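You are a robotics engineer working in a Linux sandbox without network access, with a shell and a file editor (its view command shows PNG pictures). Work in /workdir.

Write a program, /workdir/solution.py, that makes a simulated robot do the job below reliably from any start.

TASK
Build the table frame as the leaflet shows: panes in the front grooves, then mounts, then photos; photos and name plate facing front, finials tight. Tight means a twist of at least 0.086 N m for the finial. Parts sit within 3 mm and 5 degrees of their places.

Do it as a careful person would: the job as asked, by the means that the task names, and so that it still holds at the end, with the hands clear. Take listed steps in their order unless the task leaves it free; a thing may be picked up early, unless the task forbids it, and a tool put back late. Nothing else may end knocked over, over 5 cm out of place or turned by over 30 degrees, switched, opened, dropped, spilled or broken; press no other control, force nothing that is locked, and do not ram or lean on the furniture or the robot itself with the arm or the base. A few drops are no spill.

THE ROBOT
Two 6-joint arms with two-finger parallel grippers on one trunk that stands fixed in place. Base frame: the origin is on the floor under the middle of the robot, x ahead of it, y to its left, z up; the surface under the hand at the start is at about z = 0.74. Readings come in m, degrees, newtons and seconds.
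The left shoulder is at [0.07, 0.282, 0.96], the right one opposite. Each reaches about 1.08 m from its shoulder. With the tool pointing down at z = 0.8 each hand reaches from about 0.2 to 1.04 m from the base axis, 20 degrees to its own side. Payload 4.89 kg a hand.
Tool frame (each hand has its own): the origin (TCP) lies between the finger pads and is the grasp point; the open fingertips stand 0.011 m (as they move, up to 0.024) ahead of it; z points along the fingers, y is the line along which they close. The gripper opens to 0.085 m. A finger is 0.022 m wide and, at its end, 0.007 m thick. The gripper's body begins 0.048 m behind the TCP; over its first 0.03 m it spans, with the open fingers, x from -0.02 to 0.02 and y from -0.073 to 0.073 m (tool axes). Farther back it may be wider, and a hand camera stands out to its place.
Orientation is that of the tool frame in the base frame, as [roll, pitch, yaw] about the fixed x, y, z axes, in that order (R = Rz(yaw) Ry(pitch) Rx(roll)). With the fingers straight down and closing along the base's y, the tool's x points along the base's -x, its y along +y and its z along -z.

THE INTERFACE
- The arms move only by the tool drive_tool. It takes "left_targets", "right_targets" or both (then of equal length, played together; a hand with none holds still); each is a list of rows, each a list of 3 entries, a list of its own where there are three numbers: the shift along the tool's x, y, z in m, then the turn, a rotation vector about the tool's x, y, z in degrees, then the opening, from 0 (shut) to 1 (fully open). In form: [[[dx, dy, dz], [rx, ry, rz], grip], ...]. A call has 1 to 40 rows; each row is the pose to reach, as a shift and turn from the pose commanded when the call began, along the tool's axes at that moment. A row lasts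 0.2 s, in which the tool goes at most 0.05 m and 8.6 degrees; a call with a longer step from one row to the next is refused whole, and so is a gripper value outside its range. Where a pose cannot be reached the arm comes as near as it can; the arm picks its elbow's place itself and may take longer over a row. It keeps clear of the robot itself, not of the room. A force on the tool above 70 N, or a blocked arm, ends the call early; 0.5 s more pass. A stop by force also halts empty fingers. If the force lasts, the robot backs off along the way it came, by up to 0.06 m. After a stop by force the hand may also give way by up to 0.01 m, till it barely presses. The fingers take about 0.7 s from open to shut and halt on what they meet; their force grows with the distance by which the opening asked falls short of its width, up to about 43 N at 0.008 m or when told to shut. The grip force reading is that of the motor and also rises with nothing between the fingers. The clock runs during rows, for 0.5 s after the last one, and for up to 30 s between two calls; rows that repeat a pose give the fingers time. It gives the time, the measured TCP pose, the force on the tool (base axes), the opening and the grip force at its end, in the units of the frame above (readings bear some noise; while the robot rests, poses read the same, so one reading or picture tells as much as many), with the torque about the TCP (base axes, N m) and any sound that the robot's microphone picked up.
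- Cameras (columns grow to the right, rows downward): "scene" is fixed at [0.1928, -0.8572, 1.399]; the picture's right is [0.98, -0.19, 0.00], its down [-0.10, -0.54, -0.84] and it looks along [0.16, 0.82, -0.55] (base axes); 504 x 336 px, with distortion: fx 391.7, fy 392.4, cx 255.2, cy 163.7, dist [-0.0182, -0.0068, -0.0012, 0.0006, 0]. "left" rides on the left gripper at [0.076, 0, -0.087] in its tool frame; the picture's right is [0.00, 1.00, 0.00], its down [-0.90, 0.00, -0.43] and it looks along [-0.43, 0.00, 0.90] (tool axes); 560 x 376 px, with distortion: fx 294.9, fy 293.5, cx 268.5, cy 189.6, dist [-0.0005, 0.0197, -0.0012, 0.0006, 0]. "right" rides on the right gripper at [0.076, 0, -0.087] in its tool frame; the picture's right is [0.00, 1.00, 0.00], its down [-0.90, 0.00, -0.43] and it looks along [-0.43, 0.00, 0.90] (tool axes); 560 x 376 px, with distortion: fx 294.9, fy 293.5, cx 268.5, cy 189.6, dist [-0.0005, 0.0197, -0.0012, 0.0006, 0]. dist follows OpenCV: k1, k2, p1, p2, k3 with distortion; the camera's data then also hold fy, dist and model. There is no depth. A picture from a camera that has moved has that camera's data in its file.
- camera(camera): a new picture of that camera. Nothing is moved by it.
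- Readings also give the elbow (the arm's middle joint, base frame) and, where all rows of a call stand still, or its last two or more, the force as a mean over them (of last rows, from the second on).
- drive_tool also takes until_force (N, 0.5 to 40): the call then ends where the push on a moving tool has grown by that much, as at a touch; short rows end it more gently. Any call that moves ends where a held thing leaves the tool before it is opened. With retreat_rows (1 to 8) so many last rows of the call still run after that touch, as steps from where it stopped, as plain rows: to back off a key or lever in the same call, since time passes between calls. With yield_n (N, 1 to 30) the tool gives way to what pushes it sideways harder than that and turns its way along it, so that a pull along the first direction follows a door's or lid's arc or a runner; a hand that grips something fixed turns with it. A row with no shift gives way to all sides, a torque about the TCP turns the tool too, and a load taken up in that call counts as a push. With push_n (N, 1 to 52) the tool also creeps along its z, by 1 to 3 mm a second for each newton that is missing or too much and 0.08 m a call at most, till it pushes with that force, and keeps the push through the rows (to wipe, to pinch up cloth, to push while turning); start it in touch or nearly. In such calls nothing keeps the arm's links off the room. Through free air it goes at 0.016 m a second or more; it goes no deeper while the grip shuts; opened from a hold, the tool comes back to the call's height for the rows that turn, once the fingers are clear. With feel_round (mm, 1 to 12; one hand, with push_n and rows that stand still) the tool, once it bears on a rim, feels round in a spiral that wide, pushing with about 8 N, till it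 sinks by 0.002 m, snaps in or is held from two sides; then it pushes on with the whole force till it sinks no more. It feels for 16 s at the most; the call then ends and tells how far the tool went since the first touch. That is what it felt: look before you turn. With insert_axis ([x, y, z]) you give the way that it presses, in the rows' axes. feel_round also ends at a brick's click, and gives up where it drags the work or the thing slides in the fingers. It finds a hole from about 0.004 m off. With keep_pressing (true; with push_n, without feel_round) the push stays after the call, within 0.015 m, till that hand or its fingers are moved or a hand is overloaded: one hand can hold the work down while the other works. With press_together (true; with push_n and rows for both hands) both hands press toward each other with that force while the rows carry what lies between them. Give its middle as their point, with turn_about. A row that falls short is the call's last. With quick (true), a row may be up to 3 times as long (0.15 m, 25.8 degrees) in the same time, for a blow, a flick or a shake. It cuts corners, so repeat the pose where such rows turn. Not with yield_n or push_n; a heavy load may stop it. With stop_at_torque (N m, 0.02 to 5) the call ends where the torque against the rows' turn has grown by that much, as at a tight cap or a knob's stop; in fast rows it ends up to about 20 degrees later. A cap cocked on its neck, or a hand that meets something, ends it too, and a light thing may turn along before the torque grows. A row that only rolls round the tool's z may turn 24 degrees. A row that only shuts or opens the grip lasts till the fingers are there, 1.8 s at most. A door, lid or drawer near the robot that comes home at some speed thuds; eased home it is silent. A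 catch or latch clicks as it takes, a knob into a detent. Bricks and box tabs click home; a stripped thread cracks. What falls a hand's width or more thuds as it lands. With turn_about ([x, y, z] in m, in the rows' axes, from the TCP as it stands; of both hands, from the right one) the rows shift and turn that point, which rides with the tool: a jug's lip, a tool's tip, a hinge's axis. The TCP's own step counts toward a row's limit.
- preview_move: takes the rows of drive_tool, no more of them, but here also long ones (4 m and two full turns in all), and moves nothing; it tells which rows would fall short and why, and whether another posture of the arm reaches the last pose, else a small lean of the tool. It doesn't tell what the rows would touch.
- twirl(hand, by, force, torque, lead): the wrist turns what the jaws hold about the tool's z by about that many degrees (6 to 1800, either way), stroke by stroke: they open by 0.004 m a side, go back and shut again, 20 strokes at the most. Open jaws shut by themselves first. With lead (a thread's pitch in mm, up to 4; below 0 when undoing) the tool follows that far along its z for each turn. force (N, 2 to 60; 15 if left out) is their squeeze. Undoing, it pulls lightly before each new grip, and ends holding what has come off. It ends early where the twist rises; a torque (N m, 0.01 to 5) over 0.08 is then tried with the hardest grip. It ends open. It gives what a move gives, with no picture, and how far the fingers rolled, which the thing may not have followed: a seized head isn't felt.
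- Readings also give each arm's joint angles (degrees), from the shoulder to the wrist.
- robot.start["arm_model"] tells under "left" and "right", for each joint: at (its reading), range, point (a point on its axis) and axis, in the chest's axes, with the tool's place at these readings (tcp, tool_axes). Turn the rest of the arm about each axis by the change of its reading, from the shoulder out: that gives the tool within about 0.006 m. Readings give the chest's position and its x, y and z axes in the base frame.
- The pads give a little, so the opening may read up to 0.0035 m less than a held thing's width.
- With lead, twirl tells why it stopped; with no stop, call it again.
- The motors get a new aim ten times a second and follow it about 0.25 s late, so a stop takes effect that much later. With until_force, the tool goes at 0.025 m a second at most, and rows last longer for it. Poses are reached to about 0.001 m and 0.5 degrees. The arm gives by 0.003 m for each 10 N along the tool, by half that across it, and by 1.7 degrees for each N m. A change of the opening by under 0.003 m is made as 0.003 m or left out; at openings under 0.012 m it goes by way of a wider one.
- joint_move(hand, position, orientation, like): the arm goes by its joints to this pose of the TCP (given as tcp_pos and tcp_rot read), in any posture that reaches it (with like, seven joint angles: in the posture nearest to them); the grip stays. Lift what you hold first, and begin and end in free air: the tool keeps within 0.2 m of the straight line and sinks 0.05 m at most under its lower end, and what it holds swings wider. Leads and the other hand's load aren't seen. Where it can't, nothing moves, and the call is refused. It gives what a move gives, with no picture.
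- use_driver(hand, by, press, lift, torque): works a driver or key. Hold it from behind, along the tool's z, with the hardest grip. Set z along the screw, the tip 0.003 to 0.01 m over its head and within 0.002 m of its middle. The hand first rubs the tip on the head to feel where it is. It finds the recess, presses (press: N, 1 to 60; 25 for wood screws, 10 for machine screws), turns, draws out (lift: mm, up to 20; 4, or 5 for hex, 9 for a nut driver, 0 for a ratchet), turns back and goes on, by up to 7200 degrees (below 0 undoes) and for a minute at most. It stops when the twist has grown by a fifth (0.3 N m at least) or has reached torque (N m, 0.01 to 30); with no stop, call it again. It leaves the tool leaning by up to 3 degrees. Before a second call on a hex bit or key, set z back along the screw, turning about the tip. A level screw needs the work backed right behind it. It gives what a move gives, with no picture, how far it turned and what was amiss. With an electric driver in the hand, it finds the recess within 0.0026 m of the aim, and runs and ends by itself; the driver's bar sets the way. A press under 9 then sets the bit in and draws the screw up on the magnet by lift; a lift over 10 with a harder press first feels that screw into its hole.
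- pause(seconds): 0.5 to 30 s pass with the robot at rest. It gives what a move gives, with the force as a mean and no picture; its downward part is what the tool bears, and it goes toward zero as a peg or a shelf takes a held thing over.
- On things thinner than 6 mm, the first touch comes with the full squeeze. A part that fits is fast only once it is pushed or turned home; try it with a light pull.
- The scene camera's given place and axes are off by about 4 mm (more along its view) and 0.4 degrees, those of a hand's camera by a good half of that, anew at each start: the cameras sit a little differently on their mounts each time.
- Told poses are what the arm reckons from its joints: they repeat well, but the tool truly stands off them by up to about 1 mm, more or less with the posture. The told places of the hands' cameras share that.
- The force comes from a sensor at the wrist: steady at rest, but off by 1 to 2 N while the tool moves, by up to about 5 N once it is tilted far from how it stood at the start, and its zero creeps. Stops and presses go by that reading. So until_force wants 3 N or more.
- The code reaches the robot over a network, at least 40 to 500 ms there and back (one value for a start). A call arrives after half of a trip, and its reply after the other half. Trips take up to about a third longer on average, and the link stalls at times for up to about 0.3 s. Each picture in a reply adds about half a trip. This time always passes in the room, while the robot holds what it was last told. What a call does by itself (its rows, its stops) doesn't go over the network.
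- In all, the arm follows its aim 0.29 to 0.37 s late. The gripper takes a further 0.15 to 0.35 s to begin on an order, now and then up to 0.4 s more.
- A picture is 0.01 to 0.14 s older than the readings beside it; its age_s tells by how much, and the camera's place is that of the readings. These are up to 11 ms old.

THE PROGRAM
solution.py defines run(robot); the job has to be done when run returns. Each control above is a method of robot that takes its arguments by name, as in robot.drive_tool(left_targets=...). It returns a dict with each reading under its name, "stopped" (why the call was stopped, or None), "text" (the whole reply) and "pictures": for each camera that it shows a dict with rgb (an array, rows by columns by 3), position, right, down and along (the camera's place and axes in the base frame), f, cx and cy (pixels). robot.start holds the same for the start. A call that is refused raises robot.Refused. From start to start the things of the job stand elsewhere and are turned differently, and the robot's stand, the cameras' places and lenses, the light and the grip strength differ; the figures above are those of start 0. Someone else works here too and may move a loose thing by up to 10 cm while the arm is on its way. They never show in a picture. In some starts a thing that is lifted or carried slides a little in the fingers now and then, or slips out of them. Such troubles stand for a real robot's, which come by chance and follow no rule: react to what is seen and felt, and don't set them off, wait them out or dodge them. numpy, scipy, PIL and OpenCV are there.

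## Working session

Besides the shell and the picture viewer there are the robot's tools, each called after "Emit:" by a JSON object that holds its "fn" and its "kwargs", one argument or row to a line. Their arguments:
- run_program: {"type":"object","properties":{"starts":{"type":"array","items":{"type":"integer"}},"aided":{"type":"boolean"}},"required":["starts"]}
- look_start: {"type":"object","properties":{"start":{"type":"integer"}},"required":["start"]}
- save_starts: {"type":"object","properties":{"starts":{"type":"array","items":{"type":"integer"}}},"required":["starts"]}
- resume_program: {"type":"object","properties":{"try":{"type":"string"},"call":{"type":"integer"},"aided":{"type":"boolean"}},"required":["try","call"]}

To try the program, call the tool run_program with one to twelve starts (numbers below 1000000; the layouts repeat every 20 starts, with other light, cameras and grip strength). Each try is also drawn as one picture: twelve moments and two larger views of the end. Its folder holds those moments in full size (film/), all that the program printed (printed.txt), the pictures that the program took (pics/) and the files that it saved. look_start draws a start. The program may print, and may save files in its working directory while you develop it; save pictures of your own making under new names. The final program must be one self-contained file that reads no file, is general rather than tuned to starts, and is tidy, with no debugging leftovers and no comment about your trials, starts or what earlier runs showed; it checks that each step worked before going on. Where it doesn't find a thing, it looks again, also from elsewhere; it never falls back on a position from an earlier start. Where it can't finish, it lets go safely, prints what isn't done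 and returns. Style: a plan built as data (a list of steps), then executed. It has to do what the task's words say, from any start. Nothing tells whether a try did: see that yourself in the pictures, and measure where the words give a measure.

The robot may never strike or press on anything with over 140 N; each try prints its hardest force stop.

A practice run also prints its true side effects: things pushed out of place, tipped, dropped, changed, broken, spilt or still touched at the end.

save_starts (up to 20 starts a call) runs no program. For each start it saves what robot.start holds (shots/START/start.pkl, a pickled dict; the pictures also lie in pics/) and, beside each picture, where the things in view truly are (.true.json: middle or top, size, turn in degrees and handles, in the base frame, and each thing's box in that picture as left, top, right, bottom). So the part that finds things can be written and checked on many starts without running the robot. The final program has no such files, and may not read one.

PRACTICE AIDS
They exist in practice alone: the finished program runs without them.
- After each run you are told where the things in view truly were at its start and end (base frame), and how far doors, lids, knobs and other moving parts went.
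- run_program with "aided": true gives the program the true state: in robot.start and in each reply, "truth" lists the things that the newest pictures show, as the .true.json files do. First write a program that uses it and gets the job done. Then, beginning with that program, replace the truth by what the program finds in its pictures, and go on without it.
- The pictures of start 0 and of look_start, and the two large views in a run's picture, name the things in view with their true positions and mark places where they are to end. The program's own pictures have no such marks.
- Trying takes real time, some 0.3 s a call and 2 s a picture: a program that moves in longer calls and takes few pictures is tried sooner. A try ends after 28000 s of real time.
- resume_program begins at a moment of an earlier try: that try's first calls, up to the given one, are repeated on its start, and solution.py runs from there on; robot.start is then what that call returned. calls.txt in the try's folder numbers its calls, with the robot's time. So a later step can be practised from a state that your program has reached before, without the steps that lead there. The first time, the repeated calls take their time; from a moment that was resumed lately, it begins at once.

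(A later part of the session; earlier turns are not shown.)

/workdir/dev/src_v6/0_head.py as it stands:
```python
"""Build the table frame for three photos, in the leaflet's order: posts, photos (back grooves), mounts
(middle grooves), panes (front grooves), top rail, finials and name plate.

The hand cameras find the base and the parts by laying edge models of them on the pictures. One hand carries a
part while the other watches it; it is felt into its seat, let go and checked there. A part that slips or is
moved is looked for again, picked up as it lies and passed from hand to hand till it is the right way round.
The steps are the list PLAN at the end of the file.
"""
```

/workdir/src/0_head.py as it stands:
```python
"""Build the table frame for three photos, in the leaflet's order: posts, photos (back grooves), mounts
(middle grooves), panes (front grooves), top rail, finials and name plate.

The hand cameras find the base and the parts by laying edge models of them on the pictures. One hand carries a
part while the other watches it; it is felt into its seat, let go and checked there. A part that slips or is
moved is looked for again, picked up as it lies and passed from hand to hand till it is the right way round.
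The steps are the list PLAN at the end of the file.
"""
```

View /workdir/v/a.png

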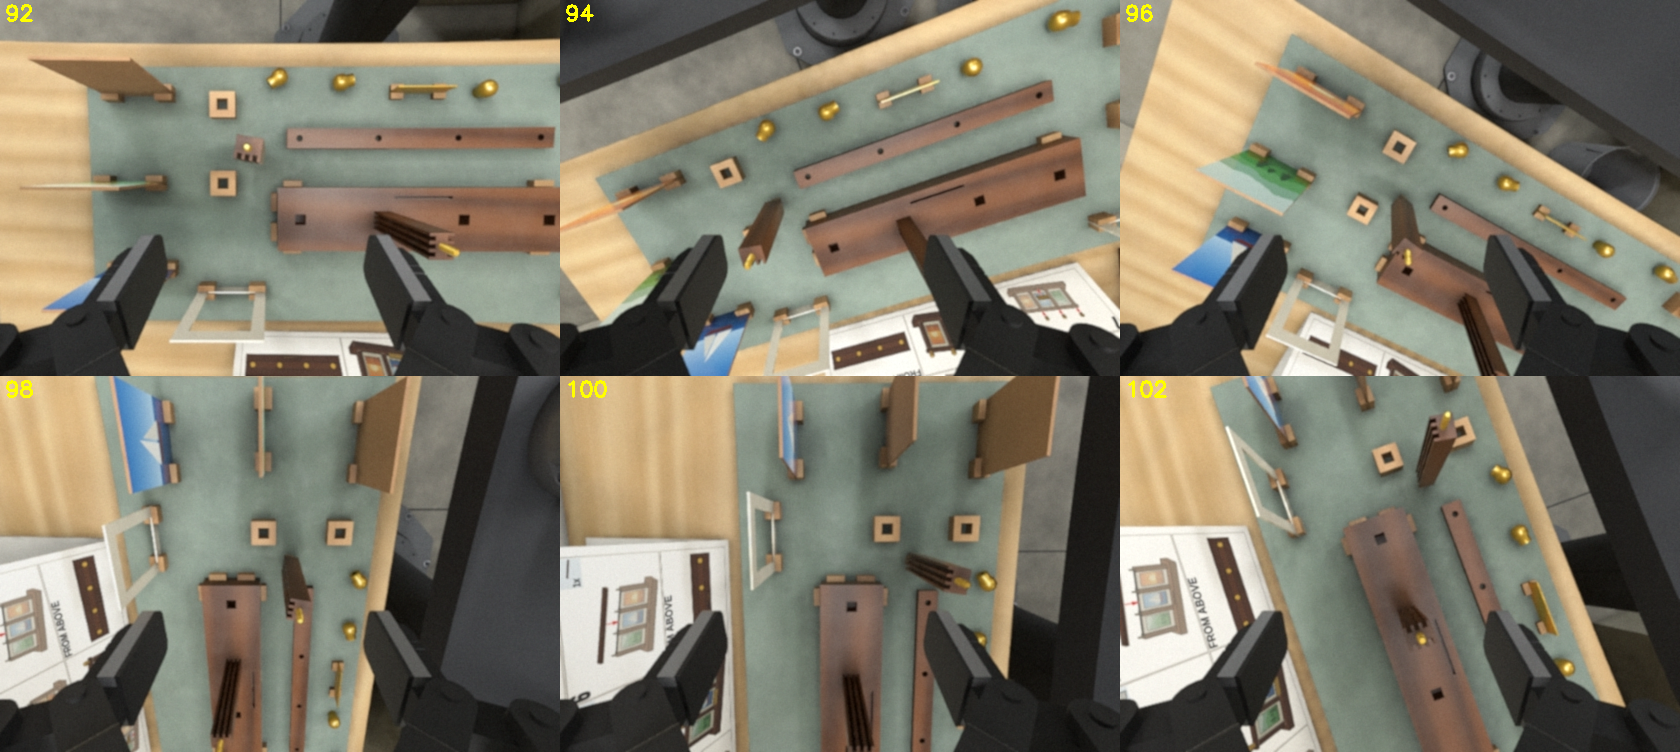

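```bash
cd /workdir; ls; ls dev src; wc -l src/*.py; cat dev/final.sh; cat dev/mk.sh
```

```text
__pycache__
dev
pics
runs
shots
solution.py
src
start0
v
dev:
bundle.py
cases.py
dbg.sh
drop.py
e1.py
e10.py
e11.py
e12.py
e2.py
e3.py
e4.py
e5.py
e6.py
e7.py
e8.py
e9.py
ed.py
final.sh
geo.py
h.py
m.py
mk.sh
rec.py
replay.py
short.py
show.py
slips.py
src_v1
src_v2
src_v3
src_v4
src_v5
src_v6
t1.py
t10.py
t11.py
t12.py
t13.py
t14.py
t15.py
t16.py
t17.py
t18.py
t19.py
t2.py
t20.py
t21.py
t22.py
t23.py
t24.py
t25.py
t26.py
t27.py
t28.py
t29.py
t3.py
t30.py
t31.py
t32.py
t33.py
t34.py
t35.py
t36.py
t37.py
t4.py
t40.py
t41.py
t42.py
t43.py
t44.py
t45.py
t46.py
t47.py
t48.py
t49.py
t5.py
t50.py
t51.py
t52.py
t53.py
t54.py
t55.py
t56.py
t57.py
t58.py
t59.py
t6.py
t60.py
t7.py
t8.py
t9.py
view.py
vt.py
xlib.py

src:
0_head.py
a_vision.py
b_kit.py
c_arm.py
d_find.py
e_cell.py
f_handle.py
g_recover.py
h_steps.py
y_plan.py
z_run.py
     8 src/0_head.py
   468 src/a_vision.py
   185 src/b_kit.py
   185 src/c_arm.py
   333 src/d_find.py
   226 src/e_cell.py
   294 src/f_handle.py
   266 src/g_recover.py
   122 src/h_steps.py
    51 src/y_plan.py
    14 src/z_run.py
  2152 total
#!/bin/bash
cd /workdir; cat src/0_head.py src/[a-z]_*.py 2>/dev/null | grep -v '#D$' > solution.py; python3 -m py_compile solution.py; wc solution.py; python3 -m pyflakes solution.py 2>/dev/null
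#!/bin/bash
cd /workdir; cat src/[a-y]_*.py dev/rec.py > solution.py
if [ -n "$2" ]; then python3 - "$2" "$3" >> solution.py <<'P'
import sys,pickle,glob
S=pickle.load(open(glob.glob('/workdir/runs/%s*'%sys.argv[1])[0]+'/states.pkl','rb'))
t,n,d=[s for s in S if str(s[0])==sys.argv[2]][0]
print('STATE=',repr(d)); print('TAG=',repr(t)); print('RUN=',repr(sys.argv[1])); print('resume at call',n,file=sys.stderr)
P
else echo "STATE=None" >> solution.py; fi
cat dev/$1.py >> solution.py
```

```bash
cd /workdir; cat src/d_find.py
```

```text
# ---------------------------------------------------------------- finding things

def level_grid(x_range, y_range, z, spacing):
    xs, ys = (np.arange(low, high, spacing * MM) for low, high in (x_range, y_range))
    return np.stack(np.broadcast_arrays(xs[:, None], ys[None, :], z), axis=-1)


def tint(colours, first, second):
    """By what share of the brightness one colour channel (0 red, 1 green, 2 blue) exceeds another."""
    return (colours[..., first] - colours[..., second]) / (colours.sum(axis=-1) + 10)


def find_board(pictures, width, length, z, others=()):
    """The pose at which a dark red board of this size (mm), with its top near z, stands out best."""
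    spacing, rim = 2, 12
    points = level_grid((0.1, 0.9), (-0.6, 0.6), z, spacing)
    total, views = np.zeros(points.shape[:2], np.float32), np.zeros(points.shape[:2], np.float32)
    for picture in pictures:
        seen = picture.sees(points.reshape(-1, 3), others).reshape(views.shape)
        total += seen * np.clip(tint(picture.colours(points), 0, 1), 0, 0.1)
        views += seen
    red = np.where(views > 0, total / np.maximum(views, 1), 0.05).astype(np.float32)
    reach = round((length / 2 + 2 * rim) / spacing)
    offsets = np.stack(np.mgrid[-reach:reach + 1, -reach:reach + 1], axis=-1) * spacing
    best = (-1, None)
    for yaw in np.arange(-45, 45.1, 1.5):
        beyond = (np.abs(offsets @ turn(EZ, yaw)[:2, :2]) - (width / 2, length / 2)).max(axis=-1)
        inside, ring = beyond < 0, (beyond > 0) & (beyond < rim)
        score = cv2.filter2D(red, -1, (inside / inside.sum() - ring / ring.sum()).astype(np.float32))
        if score.max() > best[0]:
            best = score.max(), Pose(points[np.unravel_index(score.argmax(), score.shape)], turn(EZ, yaw))
    return best[1] if best[0] > 0.03 else None


def calibrate(bodies, pictures):
    """Fit the camera mounts to the open fingers in the pictures and to the bodies, seen from several sides."""
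    free = {body: spread([3, 3, 3 if body.name == "base" else 0.7], [0.001, 0.001, 1]) for body in bodies}
    for picture in pictures:
        picture.slack.pose = Pose()
        free.update({picture.mount: spread(3, 0.4), picture.slack: spread(0.4, 0.04)})
    views, fingers = [], []
    for i, picture in enumerate({picture.mount: picture for picture in pictures}.values()):
        aside = Pose((0, 10 * i, 10))
        view, pads = copy.copy(picture), Body("pads", open_pads_shape(), aside)
        view.told, view.screens, view.slack = aside @ CAMERA, [], Body("slack", None, Pose())
        search(pads, [view], grid(x=(6, 0.5), y=(6, 0.5), z=(7, 1)))
        view.mount.pose = view.mount.pose.shifted(CAMERA.R.T @ (aside.p - pads.pose.p))
        pads.pose, free[pads] = aside, spread(0.15, [0.001, 0.001, 0.3])
        views.append(view)
        fingers.append(pads)
    search(bodies[0], pictures, grid(x=(6, 1.5), y=(6, 1.5), z=(9, 3), yaw=(1, 0.5)), blur=1.5)
    reaches = (3.5, 2.5, 1.8, 1.2, 0.9, 0.8) if len(bodies) == 1 else (1.2, 0.9, 0.8)
    return fit(pictures + views, bodies + fingers, free, reaches=reaches)[bodies[0]]


def scan(shape, pictures, spots, R, blur=1.6):
    """For each of the spots, how clearly the shape's edges show if it stands there."""
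    points = spots.reshape(-1, 1, 3) + shape.points @ R.T
    return edge_scores(pictures, points, shape.tangents @ R.T, blur).reshape(spots.shape[:-1])


def peaks(score, spots, apart, least):
    """The spots of the local maxima above least, best first; apart is their least distance in cells."""
    found = (score == ndimage.maximum_filter(score, 2 * np.array(apart) + 1)) & (score > least)
    return spots[found][np.argsort(-score[found])]


def refine(body, pictures, others=(), reach=4, yaw=6):
    """Settle an upright thing on its edges nearby. Returns the share of them that was found."""
    search(body, pictures, grid(x=(reach, 1), y=(reach, 1), yaw=(yaw, yaw / 4)), others, blur=1.3)
    search(body, pictures, grid(x=(2, 0.4), y=(1.5, 0.75), yaw=(0.4 * yaw, yaw / 10)), others, blur=0.8)
    return fit(pictures, [body], {body: spread([2, 2, 0.2], [0.01, 0.01, 2])}, others, reaches=(1.2, 0.9, 0.8))[body]


def colour_at(pictures, body, points):
    """The median colour of these points of a body (mm, its own axes) over all views of them."""
    world = body.pose(np.array(points, float) * MM)
    seen = np.vstack([picture.colours(world)[picture.sees(world, [body])] for picture in pictures])
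    return np.median(seen, axis=0) if len(seen) else np.ones(3)


def is_brass(colours):
    return (tint(colours, 1, 2) > 0.17) & (tint(colours, 0, 1) < 0.17)


def lacks_brass(pictures, part):
    """Whether this is meant to be the plate but has the wrong colour; its empty holder shows much the same edges."""
    face = [(x, y, z) for x in (-1, 1) for y in range(-30, 31, 6) for z in (12, 26)]
    return part.name == "name plate" and tint(colour_at(pictures, part, face), 1, 2) < 0.11


def sheet_kind(pictures, sheet):
    """Which sheet this is, by its top edge and by what its front shows; a mount shows nothing of its own."""
    across = (-30, -24, -18, -12, 12, 18, 24, 30)
    edge, sky, ground = (colour_at(pictures, sheet, [(x, y, z) for y in across for z in heights])
                         for x, heights in ((0, [SHEET_HEIGHT]), (-1.5, [118, 122]), (-1.5, [25, 40, 55])))
    tests = {"boat photo": tint(sky, 2, 0) > 0.15,
             "sunset photo": tint(sky, 0, 1) > 0.17,
             "pane": tint(edge, 1, 0) > 0.04,
             "hill photo": min(tint(ground, 1, 0), tint(ground, 1, 2)) > 0.075}
    return next((kind for kind, passed in tests.items() if passed), "mount")


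def find_sheets(pictures, spots, R):
    found = []
    score = scan(outline_shape(1.4, SHEET_WIDTH / 2, 25, SHEET_HEIGHT), pictures, spots, R)
    for spot in peaks(score, spots, (8, 20), 0.3)[:12]:
        sheet = Body("sheet", photo_shape(), Pose(spot, R))
        refine(sheet, pictures)
        sheet = Part(sheet_kind(pictures, sheet), sheet.pose)
        found.append((refine(sheet, pictures, reach=2, yaw=3), sheet))
    return [(share, sheet) for share, sheet in found if share > (0.52 if sheet.name == "mount" else 0.4)]


def find_posts(pictures, spots, R):
    found = []
    score = scan(outline_shape(POST_DEPTH / 2, 10, 35, TENON + POST_HEIGHT), pictures, spots, R)
    for spot in peaks(score, spots, (8, 8), 0.3)[:6]:
        post = Body("post", post_shape(True), Pose(spot + mm(0, 0, TENON), R))
        refine(post, pictures)
        post.shape = Shape()
        if not is_brass(colour_at(pictures, post, [(0, 0, POST_HEIGHT + z) for z in (6, 10, 14)])):
            continue
        right, web, left = (colour_at(pictures, post, [(x * GROOVE_PITCH, y, POST_HEIGHT) for x in (-1, 1)]).sum()
                            for y in (-7.5, 0, 7.5))
        kind = "double post" if max(left, right) < 0.72 * web else "end post"
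        facing = turn(EZ, 180 if kind == "end post" and left < right else 0)
        post = Part(kind, post.pose @ Pose(R=facing))
        found.append((refine(post, pictures), post))
    return found


def find_rail(pictures, level, others):
    pose = find_board(pictures, RAIL_WIDTH, RAIL_LENGTH, level + RAIL_HEIGHT * MM, others)
    if pose is None:
        return []
    rail = Part("rail", pose.shifted(mm(0, 0, -RAIL_HEIGHT)))
    search(rail, pictures, grid(x=(4, 1), y=(14, 1), yaw=(1.5, 0.5)), others, blur=1.5)
    share = refine(rail, pictures, others, yaw=2)
    return [(share, rail)] if share > 0.5 else []


def find_plate(pictures, spots, R):
    found = []
    score = scan(outline_shape(1, PLATE_WIDTH / 2, 15, PLATE_HEIGHT), pictures, spots, R, blur=1.2)
    for spot in peaks(score, spots, (8, 14), 0.2)[:8]:
        plate = Part("name plate", Pose(spot, R))
        share = refine(plate, pictures)
        if share > 0.5 and not lacks_brass(pictures, plate):
            found.append((share, plate))
    return found


def settle_finial(pictures, spot):
    """A finial on the level of this spot: on its foot, on its head, or lying in whichever direction fits best."""
    poses = [Pose(spot + mm(0, 0, FINIAL_WAIST)), Pose(spot + mm(0, 0, FINIAL_HEIGHT - FINIAL_WAIST), turn(EY, 180))]
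    poses += [Pose(spot + mm(0, 0, FINIAL_WIDTH / 2), turn(EZ, yaw) @ turn(EY, 90)) for yaw in range(0, 360, 20)]
    tried = []
    for pose in poses:
        finial = Part("finial", pose)
        shifts = grid(x=(7, 1), y=(7, 1))
        shifts[:, :3] = shifts[:, :3] @ pose.R
        tried.append((search(finial, pictures, shifts), finial))
    settled = []
    for _, finial in [*tried[:2], max(tried[2:], key=lambda pair: pair[0])]:
        lying = abs(finial.pose.R[2, 2]) < 0.5
        freedom = spread([0.3, 2, 2], [10, 0.01, 0.01]) if lying else spread([2, 2, 0.3], 0.01)
        settled.append((fit(pictures, [finial], {finial: freedom}, reaches=(2, 1.5, 1.2, 0.9, 0.8))[finial], finial))
    return max(settled, key=lambda pair: pair[0])


def find_finials(pictures, spots, others=()):
    brass, views = np.zeros(spots.shape[:-1]), np.zeros(spots.shape[:-1])
    middles = spots + mm(0, 0, 13)
    for picture in pictures:
        seen = picture.sees(middles.reshape(-1, 3), others).reshape(views.shape)
        brass += seen * is_brass(picture.colours(middles))
        views += seen
    score = ndimage.gaussian_filter(brass / np.maximum(views, 3), 2)
    found = [settle_finial(pictures, spot) for spot in peaks(score, spots, (5, 5), 0.66)[:8]]
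    return distinct([(share, finial) for share, finial in found if share > 0.42])


def off_the_plate(finials, parts):
    """Those of the finds that are not just a patch of the name plate, which is brass too."""
    plates = [part for part in parts if part.name == "name plate"]
    return [(share, finial) for share, finial in finials
            if all(plate.shape.distance(plate.own([finial.pose.p])) > 8 * MM for plate in plates)]


def distinct(found):
    """Of finds at the same place, the best."""
    kept = []
    for share, part in sorted(found, key=lambda pair: -pair[0]):
        if all(np.linalg.norm((part.pose.p - other.pose.p)[:2]) > 15 * MM for _, other in kept):
            kept.append((share, part))
    return kept


# ---------------------------------------------------------------- finding a part that may lie in any way

def new_lines(pictures, earlier, low, high, known):
    """The edges between the corners low and high that neither the earlier pictures nor known bodies account for."""
    lines = space_lines(pictures)
    lines = lines[((lines > low) & (lines < high)).all(axis=(1, 2))]
    merits = line_scores(pictures, lines) - np.maximum(line_scores(earlier, lines), 0.15)
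    accounted = cKDTree(np.vstack([body.bulk for body in known]))
    kept, covered = [], np.full((1, 3), np.inf)
    for line in lines[np.argsort(-merits)[:(merits > 0.1).sum()]]:
        points = np.linspace(*line, int(np.linalg.norm(line[1] - line[0]) / (2 * MM)) + 2)
        new = (accounted.query(points)[0] > 3 * MM) & (cdist(points, covered).min(axis=1) > 2 * MM)
        if len(points) > 10 and new.mean() > 0.5:
            kept.append(line)
            covered = np.vstack([covered, points])
    return kept


def box_outline(size):
    half = size / MM / 2
    return Shape().box(half[0], half[1], -half[2], half[2], half.max() / 3)


def boxes_on_line(pictures, line, size):
    """Poses (with scores) of a box of this size (m; origin in its middle) that has one edge on the line.

    The box is first rolled about the line, by the edges parallel to it, and then slid along it."""
    length, found = np.linalg.norm(line[1] - line[0]), []
    outline, long_axes = box_outline(size), np.flatnonzero(size > max(length - 6 * MM, 28 * MM))
    for axis, (start, end) in itertools.product(long_axes, (line, line[::-1])):
        own, along = np.eye(3)[axis], unit(end - start)
        corner = size * (1 - own) / 2
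        angles = np.arange(0, 2 * np.pi, min(1.2 * MM / np.linalg.norm(corner), 0.1))
        turns = Rotation.from_rotvec(np.outer(angles, along)).as_matrix() @ swing(own, along)
        parallel = outline.points[np.abs(outline.tangents[:, axis]) > 0.5] * (1 + own * (length / size[axis] - 1))
        score = edge_scores(pictures, (start + end) / 2 + (parallel + corner) @ turns.transpose(0, 2, 1), along, 1.2)
        slack = max(size[axis] - length, 0) / 2 + 3 * MM
        for R in peaks(score, turns, 3, 0.15)[:3]:
            spots = (start + end) / 2 + R @ corner + np.outer(np.arange(-slack, slack, 2 * MM), along)
            slid = scan(outline, pictures, spots, R, 1.2)
            found.append((slid.max(), Pose(spots[slid.argmax()], R)))
    return found


def likeness(pictures, part):
    """How well the pictures agree with the way round that a part is taken to lie: by its print, else by its edges."""
    if part.name.endswith("photo"):
        face, across, light, dark = -1.5, range(-36, 37, 8), (95, 105, 115), (12, 22, 32)
    elif part.name == "name plate":
        face, across, light, dark = -1.1, range(-28, 29), (8.5, 25.5), (19, 21)
    else:
        return fit(pictures, [part], {part: spread(0.7, 0.5)}, reaches=(1.2, 0.8))[part]
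    levels = []
    for heights in (light, dark):
        world = part.pose(mm(*((face, y, z) for y in across for z in heights)))
        seen = np.vstack([picture.colours(world)[picture.sees(world, [part])] for picture in pictures])
        if len(seen) < 15:
            return 0.0
        levels.append(seen.mean() + 5)
    return np.log(levels[0] / levels[1])


def misfits(kind):
    """The searches for a part that may be off its seat: too high, leaning in its slot, or aside with its post."""
    leaning = Pose(mm(0, 0, -SLOT_DEPTH / 2)).own_steps(grid(pitch=(SLOT_LEAN, SLOT_LEAN)))
    special = {"name plate": [(leaning, 0.03)], "finial": [(grid(x=(2, 0.5), y=(2, 0.5), z=(1, 0.5)), 0.05)]}
    return [(grid(z=(24, 0.5)), 0.05), *special.get(kind, [])]


def too_faint(part, share, least):
    """Whether too few of a part's edges were found. A finial shows least, for it shines and has only an outline."""
    return share < least * (0.72 if part.name == "finial" else 1)


def levelled(part, levels):
    """A thin part that seems to lie nearly flat on one of these levels does so; its tilt is hard to see."""
    thickness, middle = SIZES[part.name][0] * MM, part.middle
    for level in levels:
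        if thickness < 4 * MM and np.abs(part.bulk[:, 2] - level - thickness / 2).max() < 5.5 * MM:
            part.pose = Pose(R=swing(part.pose.R[:, 0] * np.sign(part.pose.R[2, 0]), EZ) @ part.pose.R)
            part.pose = part.pose.shifted((*middle[:2], level + thickness / 2) - part.middle)
    return part


def own_share(pictures, part, known):
    """The share of a part's edges that the pictures show, leaving out those that lie on a known body's."""
    found, total = 0, 1
    for picture in pictures:
        pixels, normals = picture.edge_pixels([part], known)
        theirs, their_normals = picture.edge_pixels(known, known)
        across = normals @ theirs.T - (normals * pixels).sum(axis=1, keepdims=True)
        parallel = np.abs(normals @ their_normals.T) > 0.95
        own = ~(parallel & (np.abs(across) < 1.3) & (cdist(pixels, theirs) < 5)).any(axis=1)
        if own.any():
            offset, strength = picture.nearest_edges(pixels[own], normals[own], 0.8)
            found, total = found + strength[np.abs(offset) < 0.9].sum(), total + own.sum()
    return found / total


def evidence(pictures, earlier, part, known):
    """How surely the pictures show the part where the earlier ones did not; about 1 or more if it is there."""
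    outline, middle = box_outline(mm(*SIZES[part.name])), Pose(part.middle, part.pose.R)
    now, before = (edge_scores(views, middle(outline.points)[None], outline.tangents @ middle.R.T, 1.2)[0]
                   for views in (pictures, earlier))
    score = own_share(pictures, part, known) + now - before - lacks_brass(pictures, part)
    if part.name.endswith("post"):
        skin = part.bulk[::3]
        colours = np.vstack([picture.colours(skin)[picture.sees(skin, [part, *known])] for picture in pictures])
        score -= max(0.9 - (tint(colours, 0, 1) > 0.03).sum() / max(len(colours), 1), 0)
    return score


def locate(kind, pictures, earlier, low, high, known, could_rest):
    """A part of this kind that lies between the corners low and high and did not earlier, or None."""
    size, middle, is_post = mm(*SIZES[kind]), Pose(mm(0, 0, SIZES[kind][2] / 2)), kind.endswith("post")
    lines = new_lines(pictures, earlier, low, high, known)[:80]
    boxes = [box for line in lines for box in boxes_on_line(pictures, line, size)]
    solid = Shape().solid_box(SIZES[kind][0] / 2, SIZES[kind][1] / 2, 0, SIZES[kind][2], 5).bulk - middle.p
    tried, found = [], []
    for _, box in sorted(boxes, key=lambda pair: -pair[0]):
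        taken = any(body.encloses(box.p) for body in known if isinstance(body, Part))
        if len(tried) == 12 or taken or any(np.linalg.norm(box.p - place) < 4 * MM for place in tried):
            continue
        if could_rest(box(solid), (25 if is_post else 7) * MM):
            tried.append(box.p)
            parts = [Part(kind, box @ middle.inverse() @ way) for way in (ways_round(kind) if is_post else [Pose()])]
            shares = [fit(pictures, [part], {part: spread(3, 3)}, known, (2.5, 1.5, 1, 0.8))[part] for part in parts]
            best = parts[np.argmax(shares)]
            found.append((evidence(pictures, earlier, best, known), best))
    score, part = max(found, key=lambda pair: pair[0], default=(0, None))
    print("  locate", kind, len(lines), np.round(sorted(f[0] for f in found)[::-1][:6], 2), part and pp(part.pose))  #D
    return part if score > 0.88 else None
```

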